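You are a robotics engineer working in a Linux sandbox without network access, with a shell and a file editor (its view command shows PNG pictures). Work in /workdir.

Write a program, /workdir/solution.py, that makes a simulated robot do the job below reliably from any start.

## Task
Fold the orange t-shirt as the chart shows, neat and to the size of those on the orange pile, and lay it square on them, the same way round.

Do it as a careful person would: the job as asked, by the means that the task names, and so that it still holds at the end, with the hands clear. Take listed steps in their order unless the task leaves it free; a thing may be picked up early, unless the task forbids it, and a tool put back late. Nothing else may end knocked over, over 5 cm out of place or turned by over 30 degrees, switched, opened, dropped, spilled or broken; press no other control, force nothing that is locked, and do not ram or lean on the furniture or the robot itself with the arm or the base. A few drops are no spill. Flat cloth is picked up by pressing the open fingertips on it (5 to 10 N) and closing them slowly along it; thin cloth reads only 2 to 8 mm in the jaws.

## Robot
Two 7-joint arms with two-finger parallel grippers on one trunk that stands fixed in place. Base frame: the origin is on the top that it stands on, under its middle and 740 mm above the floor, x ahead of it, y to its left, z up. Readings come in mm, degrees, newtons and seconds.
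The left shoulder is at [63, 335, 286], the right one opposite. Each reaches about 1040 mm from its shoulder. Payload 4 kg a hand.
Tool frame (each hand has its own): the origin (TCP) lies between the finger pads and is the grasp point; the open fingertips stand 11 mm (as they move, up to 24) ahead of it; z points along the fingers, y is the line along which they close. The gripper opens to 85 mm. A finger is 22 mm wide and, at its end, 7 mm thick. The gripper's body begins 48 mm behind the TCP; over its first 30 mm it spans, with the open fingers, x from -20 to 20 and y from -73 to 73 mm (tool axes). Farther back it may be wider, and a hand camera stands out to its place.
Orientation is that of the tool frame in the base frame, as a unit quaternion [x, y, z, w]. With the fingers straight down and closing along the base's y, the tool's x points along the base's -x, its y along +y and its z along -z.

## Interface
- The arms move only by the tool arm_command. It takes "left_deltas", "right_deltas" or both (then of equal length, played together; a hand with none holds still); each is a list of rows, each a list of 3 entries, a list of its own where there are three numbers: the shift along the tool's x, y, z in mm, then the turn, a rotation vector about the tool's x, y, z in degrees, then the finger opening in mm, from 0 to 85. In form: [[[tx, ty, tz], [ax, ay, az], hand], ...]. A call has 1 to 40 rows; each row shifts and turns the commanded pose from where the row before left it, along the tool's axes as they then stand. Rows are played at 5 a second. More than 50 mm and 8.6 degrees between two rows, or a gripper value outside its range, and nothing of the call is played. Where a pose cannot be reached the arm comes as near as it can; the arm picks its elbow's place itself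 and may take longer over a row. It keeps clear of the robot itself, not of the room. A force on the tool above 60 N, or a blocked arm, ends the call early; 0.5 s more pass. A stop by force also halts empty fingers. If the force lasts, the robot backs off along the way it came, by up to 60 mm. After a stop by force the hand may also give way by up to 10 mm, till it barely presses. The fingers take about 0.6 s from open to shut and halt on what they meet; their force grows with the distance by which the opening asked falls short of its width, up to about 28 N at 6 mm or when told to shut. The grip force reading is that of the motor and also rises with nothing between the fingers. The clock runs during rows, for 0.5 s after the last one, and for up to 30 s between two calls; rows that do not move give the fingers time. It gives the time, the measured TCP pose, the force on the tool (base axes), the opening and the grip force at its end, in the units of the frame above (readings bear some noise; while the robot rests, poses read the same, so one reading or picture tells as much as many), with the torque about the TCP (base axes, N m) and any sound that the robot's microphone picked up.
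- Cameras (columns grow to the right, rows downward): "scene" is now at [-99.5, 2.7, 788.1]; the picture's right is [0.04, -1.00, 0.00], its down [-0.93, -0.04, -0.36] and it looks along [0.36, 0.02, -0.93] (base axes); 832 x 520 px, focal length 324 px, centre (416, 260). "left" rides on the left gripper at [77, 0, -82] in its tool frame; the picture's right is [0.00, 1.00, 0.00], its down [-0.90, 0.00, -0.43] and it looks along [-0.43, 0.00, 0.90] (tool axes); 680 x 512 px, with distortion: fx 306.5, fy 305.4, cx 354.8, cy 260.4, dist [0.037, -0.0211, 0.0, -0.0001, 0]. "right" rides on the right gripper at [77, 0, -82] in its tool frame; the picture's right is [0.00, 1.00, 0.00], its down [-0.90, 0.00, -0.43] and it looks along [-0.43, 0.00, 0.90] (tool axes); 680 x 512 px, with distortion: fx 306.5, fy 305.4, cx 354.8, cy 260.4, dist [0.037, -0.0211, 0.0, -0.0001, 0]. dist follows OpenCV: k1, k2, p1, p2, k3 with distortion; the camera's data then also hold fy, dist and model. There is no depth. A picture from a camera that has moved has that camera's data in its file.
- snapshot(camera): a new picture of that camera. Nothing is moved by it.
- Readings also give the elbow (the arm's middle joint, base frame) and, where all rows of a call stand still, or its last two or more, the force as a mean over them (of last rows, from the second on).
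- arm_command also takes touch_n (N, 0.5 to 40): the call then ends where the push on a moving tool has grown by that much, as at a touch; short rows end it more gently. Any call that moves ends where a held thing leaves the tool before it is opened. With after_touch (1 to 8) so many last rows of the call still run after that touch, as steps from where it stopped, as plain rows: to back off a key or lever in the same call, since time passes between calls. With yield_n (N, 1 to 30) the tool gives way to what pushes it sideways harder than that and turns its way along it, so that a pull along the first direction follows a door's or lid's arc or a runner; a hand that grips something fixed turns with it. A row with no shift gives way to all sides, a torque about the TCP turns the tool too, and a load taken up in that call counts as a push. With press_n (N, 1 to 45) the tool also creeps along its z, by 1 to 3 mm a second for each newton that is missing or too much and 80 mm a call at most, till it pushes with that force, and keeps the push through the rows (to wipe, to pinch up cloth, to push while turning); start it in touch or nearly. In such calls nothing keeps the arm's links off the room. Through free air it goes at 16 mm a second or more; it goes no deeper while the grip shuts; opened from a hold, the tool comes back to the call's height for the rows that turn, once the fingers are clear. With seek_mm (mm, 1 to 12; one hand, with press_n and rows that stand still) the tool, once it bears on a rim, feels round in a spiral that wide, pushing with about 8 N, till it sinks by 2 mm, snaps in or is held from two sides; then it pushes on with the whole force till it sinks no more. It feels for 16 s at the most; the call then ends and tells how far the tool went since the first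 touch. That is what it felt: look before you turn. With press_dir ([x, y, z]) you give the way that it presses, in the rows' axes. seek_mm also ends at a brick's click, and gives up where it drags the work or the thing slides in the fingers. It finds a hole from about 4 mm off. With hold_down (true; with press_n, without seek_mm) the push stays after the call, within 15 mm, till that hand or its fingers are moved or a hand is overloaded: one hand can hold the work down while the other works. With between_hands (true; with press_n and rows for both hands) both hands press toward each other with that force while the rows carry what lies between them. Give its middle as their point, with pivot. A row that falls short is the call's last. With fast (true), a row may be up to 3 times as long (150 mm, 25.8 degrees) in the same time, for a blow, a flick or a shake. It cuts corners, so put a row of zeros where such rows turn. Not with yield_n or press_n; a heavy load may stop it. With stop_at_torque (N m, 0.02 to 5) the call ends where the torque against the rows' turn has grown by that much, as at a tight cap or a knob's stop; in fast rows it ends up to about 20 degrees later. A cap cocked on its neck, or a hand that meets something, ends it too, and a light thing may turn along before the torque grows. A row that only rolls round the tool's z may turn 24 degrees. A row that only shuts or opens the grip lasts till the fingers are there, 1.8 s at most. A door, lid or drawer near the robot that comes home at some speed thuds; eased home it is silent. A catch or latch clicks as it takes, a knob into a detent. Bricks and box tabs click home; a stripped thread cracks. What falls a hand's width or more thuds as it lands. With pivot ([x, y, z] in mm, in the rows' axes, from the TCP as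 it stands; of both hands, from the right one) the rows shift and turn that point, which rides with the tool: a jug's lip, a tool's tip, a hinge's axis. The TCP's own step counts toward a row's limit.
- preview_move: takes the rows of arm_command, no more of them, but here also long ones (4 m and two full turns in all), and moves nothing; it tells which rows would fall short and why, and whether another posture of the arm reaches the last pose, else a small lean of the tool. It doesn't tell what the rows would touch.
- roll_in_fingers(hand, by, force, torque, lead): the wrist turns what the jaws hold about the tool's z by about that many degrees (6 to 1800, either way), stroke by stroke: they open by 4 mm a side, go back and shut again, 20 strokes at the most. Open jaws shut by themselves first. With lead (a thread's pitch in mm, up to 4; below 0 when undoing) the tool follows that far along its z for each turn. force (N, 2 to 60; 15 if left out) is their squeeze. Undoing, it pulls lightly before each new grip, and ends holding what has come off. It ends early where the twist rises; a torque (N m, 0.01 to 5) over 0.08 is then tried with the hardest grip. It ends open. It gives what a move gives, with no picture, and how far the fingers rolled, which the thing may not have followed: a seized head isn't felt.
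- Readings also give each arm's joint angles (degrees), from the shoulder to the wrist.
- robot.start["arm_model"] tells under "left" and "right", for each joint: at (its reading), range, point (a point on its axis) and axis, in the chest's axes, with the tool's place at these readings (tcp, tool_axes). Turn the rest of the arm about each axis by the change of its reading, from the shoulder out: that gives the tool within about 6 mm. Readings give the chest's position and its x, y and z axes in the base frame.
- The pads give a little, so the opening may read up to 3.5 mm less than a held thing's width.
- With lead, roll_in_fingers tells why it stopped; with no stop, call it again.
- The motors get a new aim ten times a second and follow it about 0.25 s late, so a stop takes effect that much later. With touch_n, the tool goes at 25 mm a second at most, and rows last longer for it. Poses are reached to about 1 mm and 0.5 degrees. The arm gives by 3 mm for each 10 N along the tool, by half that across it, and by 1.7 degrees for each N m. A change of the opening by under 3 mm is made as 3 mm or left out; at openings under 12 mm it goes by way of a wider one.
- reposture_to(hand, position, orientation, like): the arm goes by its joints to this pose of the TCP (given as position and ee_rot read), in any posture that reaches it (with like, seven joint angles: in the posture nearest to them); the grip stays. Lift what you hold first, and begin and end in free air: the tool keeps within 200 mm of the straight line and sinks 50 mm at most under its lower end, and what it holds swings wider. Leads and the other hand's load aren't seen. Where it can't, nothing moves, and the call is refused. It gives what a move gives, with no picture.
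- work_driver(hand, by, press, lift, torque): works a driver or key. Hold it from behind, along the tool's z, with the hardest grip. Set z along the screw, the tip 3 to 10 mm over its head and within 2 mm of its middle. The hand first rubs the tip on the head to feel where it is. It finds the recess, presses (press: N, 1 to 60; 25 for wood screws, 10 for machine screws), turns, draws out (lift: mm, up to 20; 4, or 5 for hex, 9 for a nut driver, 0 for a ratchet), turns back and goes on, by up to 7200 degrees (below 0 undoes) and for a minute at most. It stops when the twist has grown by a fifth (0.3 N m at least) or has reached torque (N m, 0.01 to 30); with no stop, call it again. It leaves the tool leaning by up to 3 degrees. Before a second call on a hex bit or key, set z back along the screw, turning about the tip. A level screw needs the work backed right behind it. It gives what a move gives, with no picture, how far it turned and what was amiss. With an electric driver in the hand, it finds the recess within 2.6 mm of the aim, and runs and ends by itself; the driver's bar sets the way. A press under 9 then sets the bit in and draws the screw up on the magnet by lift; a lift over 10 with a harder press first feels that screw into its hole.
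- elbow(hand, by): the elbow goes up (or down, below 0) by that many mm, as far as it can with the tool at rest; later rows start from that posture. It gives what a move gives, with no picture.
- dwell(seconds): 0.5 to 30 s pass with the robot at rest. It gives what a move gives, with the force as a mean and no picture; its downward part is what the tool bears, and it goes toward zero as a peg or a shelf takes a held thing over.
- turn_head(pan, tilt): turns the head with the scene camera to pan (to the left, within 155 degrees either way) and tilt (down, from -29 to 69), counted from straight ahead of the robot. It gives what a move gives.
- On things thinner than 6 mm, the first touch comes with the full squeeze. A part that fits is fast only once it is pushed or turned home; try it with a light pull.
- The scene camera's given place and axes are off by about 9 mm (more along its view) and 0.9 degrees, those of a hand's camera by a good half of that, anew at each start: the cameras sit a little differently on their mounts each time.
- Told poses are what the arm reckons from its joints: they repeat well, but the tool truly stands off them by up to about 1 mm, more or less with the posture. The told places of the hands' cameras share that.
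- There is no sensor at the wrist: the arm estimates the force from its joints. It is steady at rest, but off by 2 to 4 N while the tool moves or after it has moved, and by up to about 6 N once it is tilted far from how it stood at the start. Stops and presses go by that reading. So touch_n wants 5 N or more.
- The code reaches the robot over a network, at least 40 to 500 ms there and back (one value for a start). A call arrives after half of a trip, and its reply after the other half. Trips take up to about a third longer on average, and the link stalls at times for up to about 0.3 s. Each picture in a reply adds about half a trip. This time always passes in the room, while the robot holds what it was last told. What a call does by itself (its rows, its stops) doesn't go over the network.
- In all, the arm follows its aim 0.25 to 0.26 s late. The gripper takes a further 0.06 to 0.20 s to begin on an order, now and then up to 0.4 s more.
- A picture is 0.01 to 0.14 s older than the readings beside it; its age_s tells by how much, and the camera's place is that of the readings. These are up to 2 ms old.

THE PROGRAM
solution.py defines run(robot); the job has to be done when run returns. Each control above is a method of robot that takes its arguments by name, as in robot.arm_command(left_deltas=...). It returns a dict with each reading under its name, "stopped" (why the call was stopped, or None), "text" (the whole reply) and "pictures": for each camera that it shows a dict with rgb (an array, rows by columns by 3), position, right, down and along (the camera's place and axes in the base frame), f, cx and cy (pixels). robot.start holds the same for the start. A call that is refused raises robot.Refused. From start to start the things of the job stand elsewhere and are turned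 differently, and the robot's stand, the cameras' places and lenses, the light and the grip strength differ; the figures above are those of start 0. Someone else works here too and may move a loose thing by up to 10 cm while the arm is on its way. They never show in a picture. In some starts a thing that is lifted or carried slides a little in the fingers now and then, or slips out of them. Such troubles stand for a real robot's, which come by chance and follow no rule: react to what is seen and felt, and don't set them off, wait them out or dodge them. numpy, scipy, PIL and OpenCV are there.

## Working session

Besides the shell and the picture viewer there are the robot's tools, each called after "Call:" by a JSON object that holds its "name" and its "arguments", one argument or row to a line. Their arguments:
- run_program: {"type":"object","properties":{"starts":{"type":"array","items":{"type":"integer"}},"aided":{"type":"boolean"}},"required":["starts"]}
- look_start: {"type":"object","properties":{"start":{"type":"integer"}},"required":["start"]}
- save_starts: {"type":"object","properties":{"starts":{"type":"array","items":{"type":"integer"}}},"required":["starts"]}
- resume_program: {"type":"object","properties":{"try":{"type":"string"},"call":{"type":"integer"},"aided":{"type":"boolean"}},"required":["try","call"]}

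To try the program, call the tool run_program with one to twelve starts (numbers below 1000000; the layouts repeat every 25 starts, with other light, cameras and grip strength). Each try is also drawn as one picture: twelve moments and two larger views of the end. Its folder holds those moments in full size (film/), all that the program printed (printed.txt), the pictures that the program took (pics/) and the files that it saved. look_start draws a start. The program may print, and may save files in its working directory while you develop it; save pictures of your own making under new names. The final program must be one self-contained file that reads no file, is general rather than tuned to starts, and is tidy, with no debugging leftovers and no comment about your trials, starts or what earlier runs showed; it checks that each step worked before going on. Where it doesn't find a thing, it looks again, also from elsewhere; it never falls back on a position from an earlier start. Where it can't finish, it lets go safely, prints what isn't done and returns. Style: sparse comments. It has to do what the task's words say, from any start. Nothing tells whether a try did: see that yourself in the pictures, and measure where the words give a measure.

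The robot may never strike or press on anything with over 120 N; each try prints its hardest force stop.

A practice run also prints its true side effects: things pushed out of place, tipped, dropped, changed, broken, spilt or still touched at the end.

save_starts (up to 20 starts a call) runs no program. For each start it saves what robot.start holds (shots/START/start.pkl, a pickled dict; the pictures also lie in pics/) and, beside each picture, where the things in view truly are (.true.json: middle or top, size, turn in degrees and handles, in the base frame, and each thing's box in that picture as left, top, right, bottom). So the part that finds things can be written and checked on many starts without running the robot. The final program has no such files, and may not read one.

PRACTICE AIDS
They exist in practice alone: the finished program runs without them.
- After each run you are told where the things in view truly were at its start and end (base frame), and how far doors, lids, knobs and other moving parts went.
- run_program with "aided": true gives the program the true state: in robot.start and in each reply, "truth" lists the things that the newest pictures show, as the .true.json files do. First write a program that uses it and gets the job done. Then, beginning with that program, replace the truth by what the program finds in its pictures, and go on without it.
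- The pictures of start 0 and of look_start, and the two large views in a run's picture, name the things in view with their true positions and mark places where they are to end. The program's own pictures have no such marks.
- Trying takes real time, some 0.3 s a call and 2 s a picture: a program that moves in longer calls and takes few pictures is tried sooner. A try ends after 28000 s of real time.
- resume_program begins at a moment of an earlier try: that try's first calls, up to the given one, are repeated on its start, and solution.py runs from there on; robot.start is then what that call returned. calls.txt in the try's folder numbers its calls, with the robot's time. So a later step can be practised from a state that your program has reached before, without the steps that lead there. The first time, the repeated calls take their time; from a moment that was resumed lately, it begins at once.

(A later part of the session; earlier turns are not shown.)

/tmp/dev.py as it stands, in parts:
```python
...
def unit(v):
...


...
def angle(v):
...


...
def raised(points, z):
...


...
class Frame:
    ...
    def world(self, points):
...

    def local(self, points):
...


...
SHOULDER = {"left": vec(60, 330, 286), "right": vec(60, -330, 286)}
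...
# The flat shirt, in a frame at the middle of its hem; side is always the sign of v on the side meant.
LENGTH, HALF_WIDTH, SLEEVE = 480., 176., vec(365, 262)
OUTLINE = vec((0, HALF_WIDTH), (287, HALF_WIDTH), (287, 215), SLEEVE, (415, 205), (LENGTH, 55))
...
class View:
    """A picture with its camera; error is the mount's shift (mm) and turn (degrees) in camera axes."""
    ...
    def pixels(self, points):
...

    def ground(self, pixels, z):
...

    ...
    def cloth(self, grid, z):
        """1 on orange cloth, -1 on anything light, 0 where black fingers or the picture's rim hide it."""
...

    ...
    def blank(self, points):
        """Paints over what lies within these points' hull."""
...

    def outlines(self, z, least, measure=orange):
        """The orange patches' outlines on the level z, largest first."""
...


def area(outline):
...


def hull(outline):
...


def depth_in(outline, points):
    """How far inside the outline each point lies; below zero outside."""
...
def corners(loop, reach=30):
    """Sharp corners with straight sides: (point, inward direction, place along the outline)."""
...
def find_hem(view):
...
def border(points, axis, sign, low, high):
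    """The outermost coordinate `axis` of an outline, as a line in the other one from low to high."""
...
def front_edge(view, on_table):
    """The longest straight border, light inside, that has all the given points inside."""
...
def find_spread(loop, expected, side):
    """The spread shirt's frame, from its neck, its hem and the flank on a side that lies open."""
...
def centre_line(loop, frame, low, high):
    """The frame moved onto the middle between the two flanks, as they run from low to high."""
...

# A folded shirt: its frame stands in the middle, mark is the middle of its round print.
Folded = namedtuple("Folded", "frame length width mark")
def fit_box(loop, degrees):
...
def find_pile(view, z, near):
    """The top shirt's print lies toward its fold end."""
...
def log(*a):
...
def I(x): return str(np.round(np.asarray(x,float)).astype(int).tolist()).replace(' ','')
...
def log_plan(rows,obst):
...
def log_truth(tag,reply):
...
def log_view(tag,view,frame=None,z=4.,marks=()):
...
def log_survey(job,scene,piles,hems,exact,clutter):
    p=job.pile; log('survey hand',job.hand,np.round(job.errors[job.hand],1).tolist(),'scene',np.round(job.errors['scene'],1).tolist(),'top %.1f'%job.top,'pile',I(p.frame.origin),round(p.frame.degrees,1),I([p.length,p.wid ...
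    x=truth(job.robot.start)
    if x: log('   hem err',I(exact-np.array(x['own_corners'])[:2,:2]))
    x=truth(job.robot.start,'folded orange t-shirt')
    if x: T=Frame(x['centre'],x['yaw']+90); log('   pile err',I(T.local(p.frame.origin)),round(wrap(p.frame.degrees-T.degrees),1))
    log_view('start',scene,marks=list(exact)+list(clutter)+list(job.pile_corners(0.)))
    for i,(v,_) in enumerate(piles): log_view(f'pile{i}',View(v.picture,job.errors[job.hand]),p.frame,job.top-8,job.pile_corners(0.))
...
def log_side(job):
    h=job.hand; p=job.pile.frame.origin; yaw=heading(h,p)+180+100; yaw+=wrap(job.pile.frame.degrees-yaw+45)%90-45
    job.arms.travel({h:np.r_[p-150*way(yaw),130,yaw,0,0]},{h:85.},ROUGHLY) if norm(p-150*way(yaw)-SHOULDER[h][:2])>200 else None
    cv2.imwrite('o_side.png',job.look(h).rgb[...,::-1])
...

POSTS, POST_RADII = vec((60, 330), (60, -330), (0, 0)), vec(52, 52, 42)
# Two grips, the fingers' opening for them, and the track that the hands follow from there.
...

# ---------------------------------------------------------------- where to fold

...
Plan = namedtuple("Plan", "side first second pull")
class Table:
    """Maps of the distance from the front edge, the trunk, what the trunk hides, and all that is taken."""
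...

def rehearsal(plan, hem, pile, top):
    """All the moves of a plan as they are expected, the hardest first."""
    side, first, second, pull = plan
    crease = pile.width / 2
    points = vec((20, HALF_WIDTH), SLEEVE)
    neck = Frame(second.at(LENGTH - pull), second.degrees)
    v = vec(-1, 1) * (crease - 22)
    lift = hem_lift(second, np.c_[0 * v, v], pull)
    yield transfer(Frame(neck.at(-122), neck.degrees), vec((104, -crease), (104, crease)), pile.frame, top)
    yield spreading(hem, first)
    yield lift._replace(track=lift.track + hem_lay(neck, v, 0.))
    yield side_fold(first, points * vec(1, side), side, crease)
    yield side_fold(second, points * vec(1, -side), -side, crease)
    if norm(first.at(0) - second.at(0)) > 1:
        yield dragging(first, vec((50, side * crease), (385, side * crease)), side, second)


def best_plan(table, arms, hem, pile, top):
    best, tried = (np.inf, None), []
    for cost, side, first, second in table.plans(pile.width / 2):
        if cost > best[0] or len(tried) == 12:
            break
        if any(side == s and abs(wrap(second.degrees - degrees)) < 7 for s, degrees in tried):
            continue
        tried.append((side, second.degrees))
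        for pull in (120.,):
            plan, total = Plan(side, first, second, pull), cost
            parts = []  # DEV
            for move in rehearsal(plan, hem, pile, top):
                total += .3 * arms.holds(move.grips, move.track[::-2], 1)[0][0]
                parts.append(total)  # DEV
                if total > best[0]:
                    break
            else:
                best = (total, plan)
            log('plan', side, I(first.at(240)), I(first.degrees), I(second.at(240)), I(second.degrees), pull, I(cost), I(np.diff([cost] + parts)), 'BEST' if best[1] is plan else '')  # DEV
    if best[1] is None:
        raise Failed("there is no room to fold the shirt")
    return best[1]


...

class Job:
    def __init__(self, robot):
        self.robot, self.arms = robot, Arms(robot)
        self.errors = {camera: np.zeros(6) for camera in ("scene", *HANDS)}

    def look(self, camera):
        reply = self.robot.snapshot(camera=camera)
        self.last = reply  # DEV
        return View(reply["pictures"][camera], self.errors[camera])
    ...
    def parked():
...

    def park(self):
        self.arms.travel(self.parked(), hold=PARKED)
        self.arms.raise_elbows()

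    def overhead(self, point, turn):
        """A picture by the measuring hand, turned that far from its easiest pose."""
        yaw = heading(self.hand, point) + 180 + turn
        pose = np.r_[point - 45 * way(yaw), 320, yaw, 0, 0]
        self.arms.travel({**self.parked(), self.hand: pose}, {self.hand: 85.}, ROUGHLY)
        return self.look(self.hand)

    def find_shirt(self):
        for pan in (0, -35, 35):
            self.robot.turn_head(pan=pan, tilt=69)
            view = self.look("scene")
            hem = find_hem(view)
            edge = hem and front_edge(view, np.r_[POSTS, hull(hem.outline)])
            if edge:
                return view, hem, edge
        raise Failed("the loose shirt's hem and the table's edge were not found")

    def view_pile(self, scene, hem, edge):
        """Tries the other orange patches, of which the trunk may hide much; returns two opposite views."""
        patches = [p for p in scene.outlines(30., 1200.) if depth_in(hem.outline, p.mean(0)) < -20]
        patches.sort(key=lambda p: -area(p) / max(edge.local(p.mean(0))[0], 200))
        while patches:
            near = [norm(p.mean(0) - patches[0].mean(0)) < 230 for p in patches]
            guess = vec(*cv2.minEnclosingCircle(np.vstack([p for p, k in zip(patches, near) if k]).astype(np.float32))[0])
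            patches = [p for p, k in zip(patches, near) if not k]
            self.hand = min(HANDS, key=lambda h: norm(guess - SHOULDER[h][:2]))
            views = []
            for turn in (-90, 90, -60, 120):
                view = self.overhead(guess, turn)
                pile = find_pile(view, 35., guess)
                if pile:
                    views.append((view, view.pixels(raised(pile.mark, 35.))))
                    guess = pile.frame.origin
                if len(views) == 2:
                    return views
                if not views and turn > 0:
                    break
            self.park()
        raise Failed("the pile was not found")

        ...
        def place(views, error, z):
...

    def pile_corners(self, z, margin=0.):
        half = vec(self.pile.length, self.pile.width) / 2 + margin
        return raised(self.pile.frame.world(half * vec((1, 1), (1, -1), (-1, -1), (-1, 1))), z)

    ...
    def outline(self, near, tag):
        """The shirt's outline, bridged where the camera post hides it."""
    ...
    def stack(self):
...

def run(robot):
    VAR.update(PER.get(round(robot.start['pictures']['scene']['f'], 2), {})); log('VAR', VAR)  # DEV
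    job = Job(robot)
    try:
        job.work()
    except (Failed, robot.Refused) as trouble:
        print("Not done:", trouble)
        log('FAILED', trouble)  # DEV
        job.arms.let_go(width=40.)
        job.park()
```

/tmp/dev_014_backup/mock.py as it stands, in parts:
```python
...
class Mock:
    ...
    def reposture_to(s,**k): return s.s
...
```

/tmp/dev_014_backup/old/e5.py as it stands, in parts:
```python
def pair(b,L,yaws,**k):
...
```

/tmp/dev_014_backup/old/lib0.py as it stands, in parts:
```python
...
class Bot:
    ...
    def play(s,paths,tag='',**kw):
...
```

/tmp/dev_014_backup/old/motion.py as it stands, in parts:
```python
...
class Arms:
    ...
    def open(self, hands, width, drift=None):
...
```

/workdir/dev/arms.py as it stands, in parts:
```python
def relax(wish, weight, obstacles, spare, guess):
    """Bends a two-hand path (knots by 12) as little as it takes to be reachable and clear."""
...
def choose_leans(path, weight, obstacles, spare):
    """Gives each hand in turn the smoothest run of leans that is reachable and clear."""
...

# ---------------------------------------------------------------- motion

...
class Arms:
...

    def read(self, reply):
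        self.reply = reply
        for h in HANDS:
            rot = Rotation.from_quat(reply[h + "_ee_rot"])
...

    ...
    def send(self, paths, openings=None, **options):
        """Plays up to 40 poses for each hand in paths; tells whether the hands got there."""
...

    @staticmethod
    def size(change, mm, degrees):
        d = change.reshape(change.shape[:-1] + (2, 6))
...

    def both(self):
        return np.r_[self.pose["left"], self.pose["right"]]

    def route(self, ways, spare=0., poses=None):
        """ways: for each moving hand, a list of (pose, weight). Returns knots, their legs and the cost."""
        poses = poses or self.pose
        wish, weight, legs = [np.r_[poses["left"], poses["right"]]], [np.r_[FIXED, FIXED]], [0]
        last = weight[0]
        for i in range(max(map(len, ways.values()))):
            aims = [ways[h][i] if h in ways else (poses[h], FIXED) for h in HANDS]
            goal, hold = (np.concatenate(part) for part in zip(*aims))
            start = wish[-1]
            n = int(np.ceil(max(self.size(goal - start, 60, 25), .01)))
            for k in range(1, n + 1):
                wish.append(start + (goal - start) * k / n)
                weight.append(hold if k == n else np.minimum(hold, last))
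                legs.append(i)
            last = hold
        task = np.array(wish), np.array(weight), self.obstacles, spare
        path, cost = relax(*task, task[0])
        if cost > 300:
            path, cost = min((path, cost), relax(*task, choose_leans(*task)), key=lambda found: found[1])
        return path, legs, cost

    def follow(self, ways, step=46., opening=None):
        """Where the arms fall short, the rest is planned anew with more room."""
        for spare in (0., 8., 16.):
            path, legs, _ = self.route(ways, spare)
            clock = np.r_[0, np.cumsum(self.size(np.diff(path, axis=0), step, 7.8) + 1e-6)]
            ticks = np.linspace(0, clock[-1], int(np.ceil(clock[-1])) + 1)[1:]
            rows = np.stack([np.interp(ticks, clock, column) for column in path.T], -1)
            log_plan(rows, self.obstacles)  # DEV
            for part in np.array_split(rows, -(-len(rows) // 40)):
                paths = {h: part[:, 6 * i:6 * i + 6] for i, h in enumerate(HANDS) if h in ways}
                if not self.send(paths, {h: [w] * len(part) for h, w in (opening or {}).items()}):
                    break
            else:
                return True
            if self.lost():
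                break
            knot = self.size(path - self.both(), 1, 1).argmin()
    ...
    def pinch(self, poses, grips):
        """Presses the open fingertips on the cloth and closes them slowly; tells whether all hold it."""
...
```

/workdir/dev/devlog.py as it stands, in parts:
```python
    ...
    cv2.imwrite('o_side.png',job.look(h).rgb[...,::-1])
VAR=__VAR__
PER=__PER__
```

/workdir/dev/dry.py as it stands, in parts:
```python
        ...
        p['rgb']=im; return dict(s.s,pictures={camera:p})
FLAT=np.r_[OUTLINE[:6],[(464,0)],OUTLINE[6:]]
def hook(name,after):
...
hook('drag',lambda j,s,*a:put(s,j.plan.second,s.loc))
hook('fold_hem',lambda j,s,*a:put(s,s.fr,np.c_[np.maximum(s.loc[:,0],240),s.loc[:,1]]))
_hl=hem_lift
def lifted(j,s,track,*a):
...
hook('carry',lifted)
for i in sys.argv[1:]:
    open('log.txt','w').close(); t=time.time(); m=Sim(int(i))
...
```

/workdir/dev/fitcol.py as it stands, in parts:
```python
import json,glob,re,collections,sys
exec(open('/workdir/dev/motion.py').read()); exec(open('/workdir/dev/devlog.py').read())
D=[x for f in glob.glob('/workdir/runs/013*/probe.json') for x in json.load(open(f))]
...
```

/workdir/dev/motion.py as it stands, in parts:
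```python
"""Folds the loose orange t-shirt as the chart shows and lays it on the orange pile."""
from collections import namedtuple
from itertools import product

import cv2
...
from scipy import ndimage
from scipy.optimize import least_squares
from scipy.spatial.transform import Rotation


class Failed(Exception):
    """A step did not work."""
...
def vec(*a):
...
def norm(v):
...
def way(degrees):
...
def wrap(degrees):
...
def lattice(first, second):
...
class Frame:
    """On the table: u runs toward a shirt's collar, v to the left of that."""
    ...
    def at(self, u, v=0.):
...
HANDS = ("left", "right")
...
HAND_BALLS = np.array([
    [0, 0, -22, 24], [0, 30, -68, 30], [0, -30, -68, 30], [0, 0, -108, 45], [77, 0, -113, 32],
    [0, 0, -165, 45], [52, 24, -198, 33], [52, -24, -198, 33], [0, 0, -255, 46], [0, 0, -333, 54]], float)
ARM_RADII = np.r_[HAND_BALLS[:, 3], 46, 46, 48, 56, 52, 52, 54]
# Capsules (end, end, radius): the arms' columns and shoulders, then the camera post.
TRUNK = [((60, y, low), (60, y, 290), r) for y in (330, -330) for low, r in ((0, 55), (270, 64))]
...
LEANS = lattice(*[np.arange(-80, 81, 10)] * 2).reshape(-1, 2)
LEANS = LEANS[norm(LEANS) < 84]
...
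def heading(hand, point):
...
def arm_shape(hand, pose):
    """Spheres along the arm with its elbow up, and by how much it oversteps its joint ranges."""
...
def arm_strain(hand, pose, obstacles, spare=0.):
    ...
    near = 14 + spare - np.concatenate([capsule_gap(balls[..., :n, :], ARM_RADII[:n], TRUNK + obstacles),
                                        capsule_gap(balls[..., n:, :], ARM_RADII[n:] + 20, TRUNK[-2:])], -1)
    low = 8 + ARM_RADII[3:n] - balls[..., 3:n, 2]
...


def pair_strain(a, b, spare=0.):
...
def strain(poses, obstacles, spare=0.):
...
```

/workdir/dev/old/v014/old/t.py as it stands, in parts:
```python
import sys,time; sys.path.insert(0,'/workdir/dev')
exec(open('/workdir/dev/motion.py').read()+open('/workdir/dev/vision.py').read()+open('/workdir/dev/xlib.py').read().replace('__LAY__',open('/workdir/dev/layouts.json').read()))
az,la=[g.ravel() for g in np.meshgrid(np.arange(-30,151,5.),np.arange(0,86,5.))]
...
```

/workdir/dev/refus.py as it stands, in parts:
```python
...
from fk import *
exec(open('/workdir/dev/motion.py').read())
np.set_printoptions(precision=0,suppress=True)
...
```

```bash
cd /workdir; python3 - <<'E'
p='/workdir/dev/motion.py'; s=open(p).read()
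s=s.replace("from scipy.optimize import least_squares\n","from scipy.optimize import least_squares\nfrom scipy.sparse.csgraph import dijkstra\n")
s=s.replace("ARM_RADII = np.r_[HAND_BALLS[:, 3], 46, 46, 48, 56, 52, 52, 54]","ARM_RADII, ELBOW = np.r_[HAND_BALLS[:, 3], 46, 46, 50, 62, 62, 62, 64], 13")
s=s.replace("ARM_RADII[n:] + 20, TRUNK[-2:]","ARM_RADII[n:] + 14, TRUNK[-2:]")
open(p,'w').write(s)

p='/workdir/dev/arms.py'; s=open(p).read()
a=s.index("# ---------------------------------------------------------------- motion")
head=s[:a]
head+='''def detour(start, goal, obstacles):
    """The best chain of random stops between two poses of both hands."""
    rng = np.random.default_rng(0)
    share, stray = (rng.choice(values, (700, 2)).repeat(6, 1) for values in ((0, 0, .5, 1, 1), (0, 1, 1)))
    stops = start + share * (goal - start) + stray * rng.normal(0, np.tile([110, 110, 90, 40, 15, 15], 2), (700, 12))
    stops[:, 2::6] = stops[:, 2::6].clip(100, 480)
    stops = rng.permutation(np.unique(stops, axis=0))
    stops = np.vstack([start, goal, stops[np.argsort(strain(stops, obstacles, 5.).max(-1), kind="stable")[:56]]])
    i, j = np.triu_indices(len(stops), 1)
    samples = stops[i, None] + np.linspace(.04, .96, 12)[:, None] * (stops[j] - stops[i])[:, None]
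    graph = np.zeros((len(stops),) * 2)
    graph[i, j] = 1 + knots(stops[j] - stops[i]) * (1 + (strain(samples, obstacles) ** 2).sum(-1).mean(-1) / 30)
    onward, chain = dijkstra(graph, False, 1, True)[1], [0]
    while onward[chain[-1]] != 1:
        chain.append(onward[chain[-1]])
    return stops[chain[1:]]


def knots(change, mm=60., degrees=25.):
    """How many steps of that size a change of both hands' poses takes."""
    d = change.reshape(change.shape[:-1] + (2, 6))
    return np.maximum((norm(d[..., :3]) + .4 * norm(d[..., 4:])) / mm, norm(d[..., 3:]) / degrees).max(-1)


# ---------------------------------------------------------------- motion

# How firmly each number of a pose is kept.
FIXED = vec(30, 30, 30, 30, 30, 30)
ON_TRACK = vec(5, 5, 5, .4, .2, .2)
ROUGHLY = vec(.4, .4, 3, .1, .2, .2)
PARKED = vec(.3, .3, .3, .02, .1, .1)
LOOSE = vec(.06, .06, .08, .03, .05, .05)

# A pinch: where it ends, the direction in which the fingers close, and by how much that may be off.
Grip = namedtuple("Grip", "point closing slack")
# A moment of a carry: a point for each grip, and how far the cloth has turned since the pinch.
Key = namedtuple("Key", "points turn")
# Two grips, the fingers' opening for them, the track from there and the direction in which the cloth is laid.
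# In a scoop the inner finger pins the layers, while the outer one, leaning, ploughs along the table.
Move = namedtuple("Move", "grips bite track onward scoop", defaults=[np.zeros(2), False])
SCOOP_LEAN, LAY_LEAN = 12., 22.


def slide(move, grip):
    return move.scoop * move.bite / 2 * way(grip.closing)


class Arms:
    def __init__(self, robot):
        self.robot, self.obstacles = robot, []
        self.pose, self.opening, self.holding = {}, {}, {}
        self.read(robot.start)
        for h in HANDS:
            width = robot.start[h + "_gripper_width"]
            self.opening[h] = min(width, 85.) if width > 12 else 0.

'''
b=s.index("    def read(self, reply):"); c=s.index("    @staticmethod\n    def size")
head+=s[b:c]
head+='''    def both(self):
        return np.r_[self.pose["left"], self.pose["right"]]

    def route(self, ways, spare=0., poses=None):
        """ways: for each moving hand, a list of (pose, weight). Returns knots, their legs and the cost."""
        poses = poses or self.pose
        wish, weight, legs = [np.r_[poses["left"], poses["right"]]], [np.r_[FIXED, FIXED]], [0]
        last = weight[0]
        for i in range(max(map(len, ways.values()))):
            aims = [ways[h][i] if h in ways else (poses[h], FIXED) for h in HANDS]
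            goal, hold = (np.concatenate(part) for part in zip(*aims))
            start = wish[-1]
            n = int(np.ceil(max(knots(goal - start), .01)))
            for k in range(1, n + 1):
                wish.append(start + (goal - start) * k / n)
                weight.append(hold if k == n else np.minimum(hold, last))
                legs.append(i)
            last = hold
        task = np.array(wish), np.array(weight), self.obstacles, spare
        path, cost = relax(*task, task[0])
        if cost > 200:
            path, cost = min((path, cost), relax(*task, choose_leans(*task)), key=lambda found: found[1])
        return path, np.array(legs), cost

    def follow(self, ways, step=46., opening=None, leave=0):
        """Plays all but the last `leave` legs. Where the arms fall short, the rest is planned anew with more room."""
        for spare in (0., 6., 14.):
            path, legs, _ = self.route(ways, spare)
            path = path[legs <= legs[-1] - leave]
            clock = np.r_[0, np.cumsum(knots(np.diff(path, axis=0), step, 7.8) + 1e-6)]
            ticks = np.linspace(0, clock[-1], int(np.ceil(clock[-1])) + 1)[1:]
            rows = np.stack([np.interp(ticks, clock, column) for column in path.T], -1)
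            log_plan(rows, self.obstacles)  # DEV
            swing = max(np.ptp(heading(h, arm_shape(h, rows[:, 6 * i:6 * i + 6])[0][:, ELBOW])) for i, h in enumerate(HANDS))
            for part in np.array_split(rows, min(len(rows), int(max(len(rows) / 40.5, swing / 50)) + 1)):
                paths = {h: part[:, 6 * i:6 * i + 6] for i, h in enumerate(HANDS) if h in ways}
                arrived = self.send(paths, {h: [w] * len(part) for h, w in (opening or {}).items()})
                self.raise_elbows()
                if not arrived:
                    break
            else:
                return True
            if self.lost():
                break
            knot = knots(path - self.both()).argmin()
            ways = {h: w[legs[min(knot + 1, len(path) - 1)]:] for h, w in ways.items()}
        return False

    def travel(self, goals, opening=None, hold=FIXED):
        """Empty hands go up, across and down to their goals; by a detour, if they would meet."""
        rise, goal = self.both(), np.concatenate([goals[h] for h in HANDS])
        over, high = goal.copy(), np.minimum(rise, goal)[2::6].clip(100)
        rise[2::6], over[2::6] = np.maximum(high, rise[2::6]), np.maximum(high, goal[2::6])

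        def ways(stops):
            chain = [(rise, ROUGHLY), *((stop, LOOSE) for stop in stops), (over, np.minimum(hold, ROUGHLY)), (goal, hold)]
            return {h: [(poses[6 * i:6 * i + 6], weight) for poses, weight in chain] for i, h in enumerate(HANDS)}

        def worst(choice):
            return strain(self.route(choice)[0], self.obstacles).max()

        middle = (rise + over) / 2
        middle[2::6] += (.2 * norm((over - rise).reshape(2, 6)[:, :2])).clip(None, 60)
        choice = ways([middle])
        if worst(choice) > 7:
            choice = min(choice, ways(detour(rise, over, self.obstacles)), key=worst)
            log('   detour', len(choice['left']))  # DEV
        return self.follow(choice, opening=opening)

    def drift(self, hand):
        return norm(self.reply[hand + "_elbow"] - arm_shape(hand, self.pose[hand])[0][ELBOW])

    def raise_elbows(self):
        """The elbows lag sideways in long swings, and then get in the other arm's way."""
        for h in HANDS:
            if self.drift(h) > 60 and self.pose[h][2] > 45:
                before = self.drift(h), self.reply['time']  # DEV
                self.read(self.robot.elbow(hand=h, by=300))
                log('   elbow', h, I([before[0], self.drift(h)]), '%.1f' % (self.reply['time'] - before[1]), I(self.reply[h + '_joint angles']))  # DEV

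    def unwind(self):
        """Brings the shoulder joints back to the middle of their ranges; the hands have to be in free air."""
        for h, sign in zip(HANDS, (-1, 1)):
            joints = self.reply[h + "_joint angles"]
            if abs(joints[2]) > 12 or joints[1] < 0:
                ahead = heading(h, self.pose[h])
                like = [sign * ahead, 20, 0, 100, 0, 60, sign * (self.pose[h][3] - ahead - 180)]
                with suppress(self.robot.Refused):
                    self.read(self.robot.reposture_to(
                        hand=h, position=self.reply[h + "_position"], orientation=self.reply[h + "_ee_rot"],
                        like=[float(q) for q in like]))

    def stances(self, hand, move, i, yaw):
        """The hand's best poses with their costs, at the start of grip i and at each key."""
        grip = move.grips[i]
        off, lean = lattice(np.linspace(-grip.slack, grip.slack, 3), np.arange(-44, 45, 4)).reshape(-1, 2).T
        # Leaning, the fingertips touch with a corner.
        corner = 11 * np.cos(np.radians(lean)) * np.clip(lean / 10, -1, 1)
        ahead = way(yaw + off)
        poses = np.c_[grip.point[:2] - slide(move, grip) + ahead * corner[:, None],
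                      grip.point[2] + 11 * abs(np.sin(np.radians(lean))), yaw + off,
                      ahead * lean[:, None] + move.scoop * SCOOP_LEAN * way(grip.closing + off)]
        sets = [(poses, (lean / 4) ** 2 + (off / 6) ** 2 + ((yaw - self.pose[hand][3]) / 60) ** 2)]
        for key in move.track:
            easy = heading(hand, key.points[i]) + 180
            twisted = np.clip(yaw + key.turn, easy - 145, easy + 145)
            poses = np.c_[np.tile(np.r_[key.points[i], twisted], (len(LEANS), 1)), LEANS]
            sets.append((poses, (norm(LEANS) / 12) ** 2 + ((twisted - yaw - key.turn) / 4) ** 2))
        found = []
        for poses, cost in sets:
            balls, over = arm_strain(hand, poses, self.obstacles)
            cost = cost + (over ** 2).sum(-1)
            keep = np.argsort(cost)[:36]
            found.append((poses[keep], balls[keep], cost[keep]))
        return found

    def holds(self, move, count):
        """The best ways for the two hands to take two grips, judged at each key by itself: (cost, poses)."""
        options = {}
        for h, (i, grip) in product(HANDS, enumerate(move.grips)):
            ahead = heading(h, grip.point) + 180
            yaws = ahead + wrap(grip.closing + 90 - ahead) + 180 * np.arange(-2, 3)
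            options[h, i] = [self.stances(h, move, i, yaw) for yaw in yaws if abs(yaw - ahead) < 200]
        pairs = [(sum(s[2][0] for s in a + b), hands, a, b) for hands in (HANDS, HANDS[::-1])
                 for a, b in product(options[hands[0], 0], options[hands[1], 1])]
        found = []
        for least, hands, a, b in sorted(pairs, key=lambda pair: pair[0]):
            if len(found) >= count and least > found[count - 1][0]:
                break
            costs = [p[2][:, None] + q[2] + (pair_strain(p[1][:, None], q[1], 12.) ** 2).sum(-1) for p, q in zip(a, b)]
            i, j = np.unravel_index(costs[0].argmin(), costs[0].shape)
            found.append((sum(c.min() for c in costs), dict(zip(hands, (a[0][0][i], b[0][0][j])))))
            found.sort(key=lambda hold: hold[0])
        return found[:count]

    def choose(self, move):
        """The hands' poses for the grips, in the grips' order, from which they can best follow the track."""
        best = (np.inf, None)
        for cost, poses in self.holds(move, 5):
            if cost < best[0]:
                ways = self.along(self.grasp(poses, move), move, poses)
                best = min(best, (cost + self.route(ways, 0., poses)[2], poses), key=lambda hold: hold[0])
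                log('   hold', I(cost), I(best[0]), {h: I(p) for h, p in poses.items()})  # DEV
        return best[1]

    @staticmethod
    def grasp(poses, move):
        return {h: (pose[3], pose[:2] + slide(move, grip) - grip.point[:2])
                for (h, pose), grip in zip(poses.items(), move.grips)}

    @staticmethod
    def along(holding, move, poses):
        """The ways of holding hands through the track's keys; they end leaning back toward the laid cloth."""
        ways = {}
        for i, (h, (yaw, offset)) in enumerate(holding.items()):
            leans = np.linspace(poses[h][4:], -LAY_LEAN * move.onward, len(move.track) + 1)[1:]
            ways[h] = [(np.r_[Frame(key.points[i], key.turn).at(*offset), key.points[i, 2], yaw + key.turn, lean], ON_TRACK)
                       for key, lean in zip(move.track, leans)]
        return ways

    def take(self, move):
        """Presses the open fingertips on the cloth and closes them slowly."""
        poses = self.choose(move)
        log('take', {h: I(p) for h, p in poses.items()})  # DEV
        above, down = ({h: p + vec(0, 0, z, 0, 0, 0) for h, p in poses.items()} for z in (50, 1))
        if not self.travel(above, {h: move.bite for h in poses}):
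            raise Failed("the hands could not get above the cloth")
        self.follow({h: [(p, FIXED)] for h, p in down.items()}, 25.)
        closing = vec(1, 1, 1, .8, .6, .4, .2, 0, 0, 0)
        self.send({h: self.pose[h] + np.outer(1 - closing, np.r_[slide(move, grip), -2, 0, 0, 0])
                   for h, grip in zip(poses, move.grips)}, {h: move.bite * closing for h in poses}, press_n=7.5)
        self.holding = self.grasp(poses, move)
        if self.lost():
            raise Failed("the fingers missed the cloth")

    def lost(self):
        return any(self.reply[h + "_gripper_width"] < .9 for h in self.holding)

    def carry(self, move, step, leave=0):
        arrived = self.follow(self.along(self.holding, move, self.pose), step, leave=leave)
        if self.lost() or not arrived:
            raise Failed("the cloth slipped from the fingers" if self.lost() else "a hand fell short")

    def let_go(self, onward=np.zeros(2)):
        """Opens the fingers; sweeping on, the hinder one wipes the pinched end flat."""
        hands, self.holding = list(self.holding), {}
        step, width = np.r_[onward, 0, 0, 0, 0], 26. if onward.any() else 36.
        if hands:
            self.send({h: np.tile(self.pose[h] + 10 * step, (2, 1)) for h in hands}, {h: [width] * 2 for h in hands})
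        if hands and onward.any():
            self.follow({h: [(self.pose[h] + 40 * step, ROUGHLY)] for h in hands}, 14.)
'''
open(p,'w').write(head)
p='/workdir/dev/motion.py'; s=open(p).read()
s=s.replace("from collections import namedtuple\n","from collections import namedtuple\nfrom contextlib import suppress\n")
open(p,'w').write(s)
E
cat dev/tplan.py
```

```text
import sys,json,time,pickle,os; sys.path.insert(0,'/workdir/dev')
from util import load
from mock import Mock
exec(open('/tmp/dev.py').read())
L=json.load(open('/workdir/dev/layouts.json'))
if len(sys.argv)<4: log=print
else: log=lambda *a:None
ims=[]
for i in map(int,sys.argv[1:]):
    l=L[str(i)]; view=View(load(f'/workdir/shots/{i}/pics/000_scene.png')); hem=find_hem(view)
    hem=hem._replace(corners=np.array(l['hem']))
    pile=Folded(Frame(l['pile'],l['pyaw']+90),232,210,None); edge=Frame(l['edge']*way(l['a']),l['a']+180)
    known=np.r_[POSTS,hem.outline,pile.frame.world([(115,105),(115,-105),(-115,105),(-115,-105)])]
    small=[o.mean(0) for o in view.outlines(150.,250.) if area(o)<4000 and norm(view.ground(view.pixels(raised(o.mean(0),150.)),30.)-pile.frame.origin)>200]
    t=time.time(); table=Table(edge,known,pile,small,view.place); arms=Arms(Mock(i))
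    arms.obstacles=[(np.r_[view.ground(view.pixels(raised(p,150.)),0.),0],np.r_[view.ground(view.pixels(raised(p,150.)),280.),280],60) for p in small]
    plan=best_plan(table,arms,hem,pile,41.)
    print(i,'%.1fs'%(time.time()-t),plan.side,I(plan.first.at(240)),I(plan.first.degrees),I(plan.second.at(240)),I(plan.second.degrees),plan.pull,[int(arms.holds(m.grips,m.track,1)[0][0]) for m in rehearsal(plan,hem,pile,41.)])
    g=lattice(np.arange(800,-300,-4.),np.arange(700,-800,-4.)); im=np.zeros(g.shape[:2]+(3,),np.uint8)
    im[table.read(table.inside,g)>0]=200; im[table.read(table.free,g)<0]//=2
    px=lambda p:np.int32(np.c_[(700-p[:,1])/4,(800-p[:,0])/4])
    full=OUTLINE
    cv2.polylines(im,[px(plan.first.world(full))],True,(255,0,0))
    f2=full.copy(); f2[:,1]=(f2[:,1]*plan.side).clip(None,105)*plan.side; cv2.polylines(im,[px(plan.second.world(f2))],True,(0,0,255))
    cv2.polylines(im,[px(pile.frame.world([(115,0),(115,105),(-115,105),(-115,-105),(115,-105),(115,0),(0,0)]))],False,(0,255,0))
    cv2.putText(im,str(i),(3,14),0,.5,(0,255,255)); ims.append(im)
while len(ims)%4: ims.append(ims[0]*0)
cv2.imwrite('/workdir/pics/t.png',np.vstack([np.hstack(ims[i:i+4]) for i in range(0,len(ims),4)]))
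```

```bash
cd /workdir; python3 - <<'E'
p='/workdir/dev/plan.py'; s=open(p).read()
a=s.index("POSTS, POST_RADII"); b=s.index("# ---------------------------------------------------------------- where to fold")
s=s[:a]+'''POSTS, POST_RADII = vec((60, 330), (60, -330), (0, 0)), vec(52, 52, 44)
# The fingers' opening at an edge, and how far inside that edge the cloth is then held.
BITE, GATHER = 36., 25.


def edge_grips(frame, points, inward, z):
    """One finger comes down beyond the cloth's edge and one on it."""
    closing = frame.degrees + inward
    return [Grip(raised(p + (GATHER - BITE / 2) * way(closing), z), closing, 10.) for p in frame.world(points)]


def spots(grips):
    return np.array([grip.point[:2] for grip in grips])


def swing(start, goal, v, z):
    """Keys that take cloth, hanging from the points v of a frame, round the trunk to another frame."""
    turn, keys = wrap(goal.degrees - start.degrees), []
    for share in np.linspace(0, 1, 5):
        x, y = start.origin + share * (goal.origin - start.origin)
        room = (abs(v).max() + 145) ** 2 - (y - POSTS[:, 1]) ** 2
        if share < 1:
            x = max([x, *(POSTS[room > 0, 0] + np.sqrt(room[room > 0]))])
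        keys.append(Key(raised(Frame((x, y), start.degrees + share * turn).at(0., v), z), share * turn))
    return keys


def spreading(hem, place):
    """Lifts the shirt by its hem till it hangs free, and lays it down from the collar on."""
    start = Frame(hem.corners.mean(0), angle(hem.corners[1] - hem.corners[0]) - 90)
    grips = [Grip(raised(p, 4.), start.degrees + 90, 12.) for p in hem.corners + 24 * hem.inward]
    v = vec(-168, 168)
    track = [Key(raised(spots(grips), 200.), 0.), *swing(start, Frame(place.at(465), place.degrees), v, 490.)]
    track += [Key(raised(place.at(u, v), z), track[-1].turn) for u, z in ((440, 430), (345, 325), (175, 160), (17, 14))]
    return Move(grips, 40., track)


def side_fold(frame, points, side, crease):
    """Takes a point of the side near the hem and one of the sleeve over a crease that far from the middle."""
    grips = edge_grips(frame, points, -90 * side, 4.)
    across = frame.at(points[:, 0], side * (2 * crease + vec(*VAR['k'])) - points[:, 1]) - spots(grips)
    arc = ((.125, .275, 0), (.5, .425, 0), (.85, .25, 13), (1, 0, 20))
    track = [Key(raised(spots(grips) + k * across, rise * norm(across) + z), 0.) for k, rise, z in arc]
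    return Move(grips, BITE, track, -side * frame.v)


def dragging(frame, points, side, goal):
    """Draws the half folded shirt to another place by two points of its crease."""
    grips = edge_grips(frame, points, -90 * side, 7.)
    ends = goal.world(points - vec(0, side * GATHER))
    track = [Key(raised(spots(grips), 14.), 0.), Key(raised(ends, 14.), wrap(goal.degrees - frame.degrees))]
    return Move(grips, BITE, track, side * goal.v)


def hem_fold(frame, points, pull, shoulders):
    """Raises the hem so high that the shirt slides back by pull, and lays it on the shoulders."""
    v, top = points[:, 1], 195 + 1.05 * (pull - 75)
    track = [Key(raised(frame.at(u, v), z), 0.) for u, z in ((5, 30), (0, top / 2), (20, top))]
    track += [Key(raised(shoulders.at(u, v - v.mean()), z), wrap(shoulders.degrees - frame.degrees))
              for u, z in ((-213, 200), (-120, 158), (-53, 80), (VAR['hem'], 33))]
    return Move(edge_grips(frame, points, 0, 7.), BITE, track, shoulders.u)


def transfer(frame, points, pile, top):
    """Lifts the folded shirt by two points of its collar end and lays it on the pile with the other face up."""
    u, v = (points - vec(VAR['gather'], 0)).T
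    grips = [Grip(raised(p, 8.), frame.degrees + 180, 10.) for p in frame.at(u, v)]
    track = [Key(raised(frame.at(u - back, v), z), 0.) for back, z in ((30, 90), (105, 190))]
    track += swing(Frame(frame.at(u.mean() - 150), frame.degrees),
                   Frame(pile.at(u.mean() - VAR['lay'][0][0] - 5), pile.degrees + 180), v, top + 245)
    track += [Key(raised(pile.at(u - back, -v), top + z), track[-1].turn) for back, z in VAR['lay']]
    return Move(grips, VAR['gather'] + 8., track, pile.u, True)


'''+s[b:]
a=s.index("def rehearsal(")
s=s[:a]+'''def rehearsal(plan, hem, pile, top):
    """All the moves of a plan as they are expected, the hardest first."""
    side, first, second, pull = plan
    crease, shoulders = pile.width / 2, Frame(second.at(SHOULDER_LINE - pull), second.degrees)
    points, v = vec((20, HALF_WIDTH), SLEEVE), vec(-1, 1) * (crease - 20)
    yield transfer(Frame(shoulders.at(-107), shoulders.degrees), np.c_[[107, 107], v], pile.frame, top)
    yield hem_fold(second, np.c_[0 * v, v], pull, shoulders)
    yield spreading(hem, first)
    yield side_fold(first, points * vec(1, side), side, crease)
    yield side_fold(second, points * vec(1, -side), -side, crease)
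    if norm(first.at(0) - second.at(0)) > 1:
        yield dragging(first, vec((50, side * crease), (385, side * crease)), side, second)


def best_plan(table, arms, hem, pile, top):
    def effort(move):
        return .3 * arms.holds(move._replace(track=move.track[::-2]), 1)[0][0]

    best, tried = (np.inf, None), []
    for cost, side, first, second in table.plans(pile.width / 2 + 3):
        if cost > best[0] or len(tried) == 12:
            break
        if any(side == s and abs(wrap(second.degrees - degrees)) < 7 for s, degrees in tried):
            continue
        tried.append((side, second.degrees))
        plans = [Plan(side, first, second, pull) for pull in (75., 120., 165.)]
        plan = min(plans, key=lambda p: effort(next(rehearsal(p, hem, pile, top))) + .3 * p.pull)
        parts = [cost]  # DEV
        for move in rehearsal(plan, hem, pile, top):
            cost += effort(move)
            parts.append(cost)  # DEV
            if cost > best[0]:
                break
        else:
            best = (cost, plan)
        log('plan', side, I(first.at(240)), I(first.degrees), I(second.at(240)), I(second.degrees), plan.pull, I(parts[0]), I(np.diff(parts)), 'BEST' if best[1] is plan else '')  # DEV
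    if best[1] is None:
        raise Failed("there is no room to fold the shirt")
    return best[1]
'''
open(p,'w').write(s)

p='/workdir/dev/vision.py'; s=open(p).read()
s=s.replace("LENGTH, HALF_WIDTH, SLEEVE = 480., 176., vec(365, 262)","LENGTH, SHOULDER_LINE, HALF_WIDTH, SLEEVE = 480., 468., 176., vec(365, 262)")
s=s.replace('''# A folded shirt: its frame''','''def find_shoulders(views, expected, v):
    """The frame on the shoulders' edge at v; cloth is what one view shows as such and none as bare table."""
    grid = lattice(np.arange(-100, 90), np.arange(-170, 171))
    votes = np.array([view.cloth(expected.world(grid), 5.) for view in views])
    mask = ndimage.binary_opening((votes.max(0) > 0) & (votes.min(0) >= 0), iterations=2)
    contours = cv2.findContours(mask.astype(np.uint8), cv2.RETR_EXTERNAL, cv2.CHAIN_APPROX_NONE)[0]
    log_votes(votes)  # DEV
    if not contours:
        raise Failed("the shoulders are not to be seen")
    points, middle = max(contours, key=cv2.contourArea)[:, 0, ::-1] + grid[0, 0], 0.
    for _ in range(3):
        ends = vec(*[border(points, 0, 1, at - 14, at + 14)(at) for at in middle + v])
        middle = np.mean([border(points, 1, side, u - 70, u - 18)(u - 30) for side, u in zip((-1, 1), ends)])
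    slant = np.degrees(np.arctan(np.diff(ends) / np.diff(v))).item()
    return Frame(expected.at(ends.mean(), middle), expected.degrees - np.clip(slant, -6, 6))


# A folded shirt: its frame''')
open(p,'w').write(s)

p='/workdir/dev/devlog.py'; s=open(p).read()
s=s.replace("VAR=__VAR__","""def log_votes(v):
    im=np.stack([127+127*v[0],127+127*v[-1],255*((v.max(0)>0)&(v.min(0)>=0))],-1); cv2.imwrite('o_votes.png',np.uint8(im[::-1,::-1]))
VAR=__VAR__""")
s=s.replace("np.round(job.errors[job.hand],1).tolist(),'scene'","np.round(job.errors[job.hand],1).tolist(),np.round([job.errors[h] for h in HANDS if h!=job.hand][0],1).tolist(),'scene'")
s=s.replace("job.arms.travel({h:np.r_[p-150*way(yaw),130,yaw,0,0]},{h:85.},ROUGHLY)","job.arms.travel({**job.parked(),h:np.r_[p-150*way(yaw),130,yaw,0,0]},{h:85.},ROUGHLY)")
open(p,'w').write(s)

p='/workdir/dev/job.py'; s=open(p).read()
a=s.index("    def park(self):"); b=s.index("    def find_shirt(self):")
s=s[:a]+'''    def park(self):
        if not self.arms.travel(self.parked(), hold=PARKED):
            raise Failed("the arms could not get out of the way")
        self.arms.unwind()

    def overhead(self, hand, point, turn):
        """A picture by that hand, turned that far from its easiest pose."""
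        yaw = heading(hand, point) + 180 + turn
        self.arms.travel({**self.parked(), hand: np.r_[point - 45 * way(yaw), 320, yaw, 0, 0]}, {hand: 85.}, ROUGHLY)
        return self.look(hand)

'''+s[b:]
a=s.index("    def view_pile("); b=s.index("    def pile_corners(")
s=s[:a]+'''    def view_pile(self, guess):
        """Two opposite views of the pile, each with the pixel of its print; None where there is no pile."""
        self.hand, views = min(HANDS, key=lambda h: norm(guess - SHOULDER[h][:2])), []
        for turn in (-90, 90, -60, 120):
            view = self.overhead(self.hand, guess, turn)
            pile = find_pile(view, 35., guess)
            if pile:
                views.append((view, view.pixels(raised(pile.mark, 35.))))
                guess = pile.frame.origin
            if len(views) == 2:
                return views
            if not views and turn > 0:
                return None

    def search_pile(self, scene, hem, edge):
        """Tries the other orange patches, of which the trunk may hide much."""
        patches = [p for p in scene.outlines(30., 1200.) if depth_in(hem.outline, p.mean(0)) < -20]
        patches.sort(key=lambda p: -area(p) / max(edge.local(p.mean(0))[0], 200))
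        while patches:
            near = [norm(p.mean(0) - patches[0].mean(0)) < 230 for p in patches]
            guess = cv2.minEnclosingCircle(np.vstack([p for p, k in zip(patches, near) if k]).astype(np.float32))[0]
            patches = [p for p, k in zip(patches, near) if not k]
            views = self.view_pile(vec(*guess))
            if views:
                return views
        raise Failed("the pile was not found")

    def measure_pile(self, views):
        error = self.errors[self.hand]
        mark = placed(views, error, self.top).mean(0)
        a, b = (find_pile(View(view.picture, error), self.top - 8, mark) for view, _ in views)
        frame = Frame((a.frame.origin + b.frame.origin) / 2, angle(a.frame.u + b.frame.u))
        self.pile = Folded(frame, (a.length + b.length) / 2, (a.width + b.width) / 2, mark)

    def view_hem(self, hand, hem):
        """Views by that hand from different sides, each with the pixels of the hem's corners."""
        middle, line = hem.corners.mean(0), hem.corners[1] - hem.corners[0]
        square, views = np.clip((angle(line) - 90 - heading(hand, middle)) % 180, 45, 135), []
        for turn, shift in ((square, 80), (square, -80), (square - 180, -80), (-100, 0), (100, 0)):
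            view = self.overhead(hand, middle + shift * unit(line), turn)
            seen = find_hem(view)
            if seen and norm(seen.corners - hem.corners).max() < 70:
                views.append((view, view.pixels(raised(seen.corners, 3.))))
            if len(views) == 3:
                break
        log('   hem views', hand, len(views))  # DEV
        if not views:
            raise Failed("the hem's corners were not seen from above")
        return views

    def survey(self):
        """Finds the things and corrects the cameras: all their views have to agree with each other."""
        self.park()
        scene, hem, edge = self.find_shirt()
        piles = self.search_pile(scene, hem, edge)
        hems = {h: self.view_hem(h, hem) for h in sorted(HANDS, key=lambda h: h != self.hand)}
        hems["scene"] = [(scene, scene.pixels(raised(hem.corners, 3.)))]
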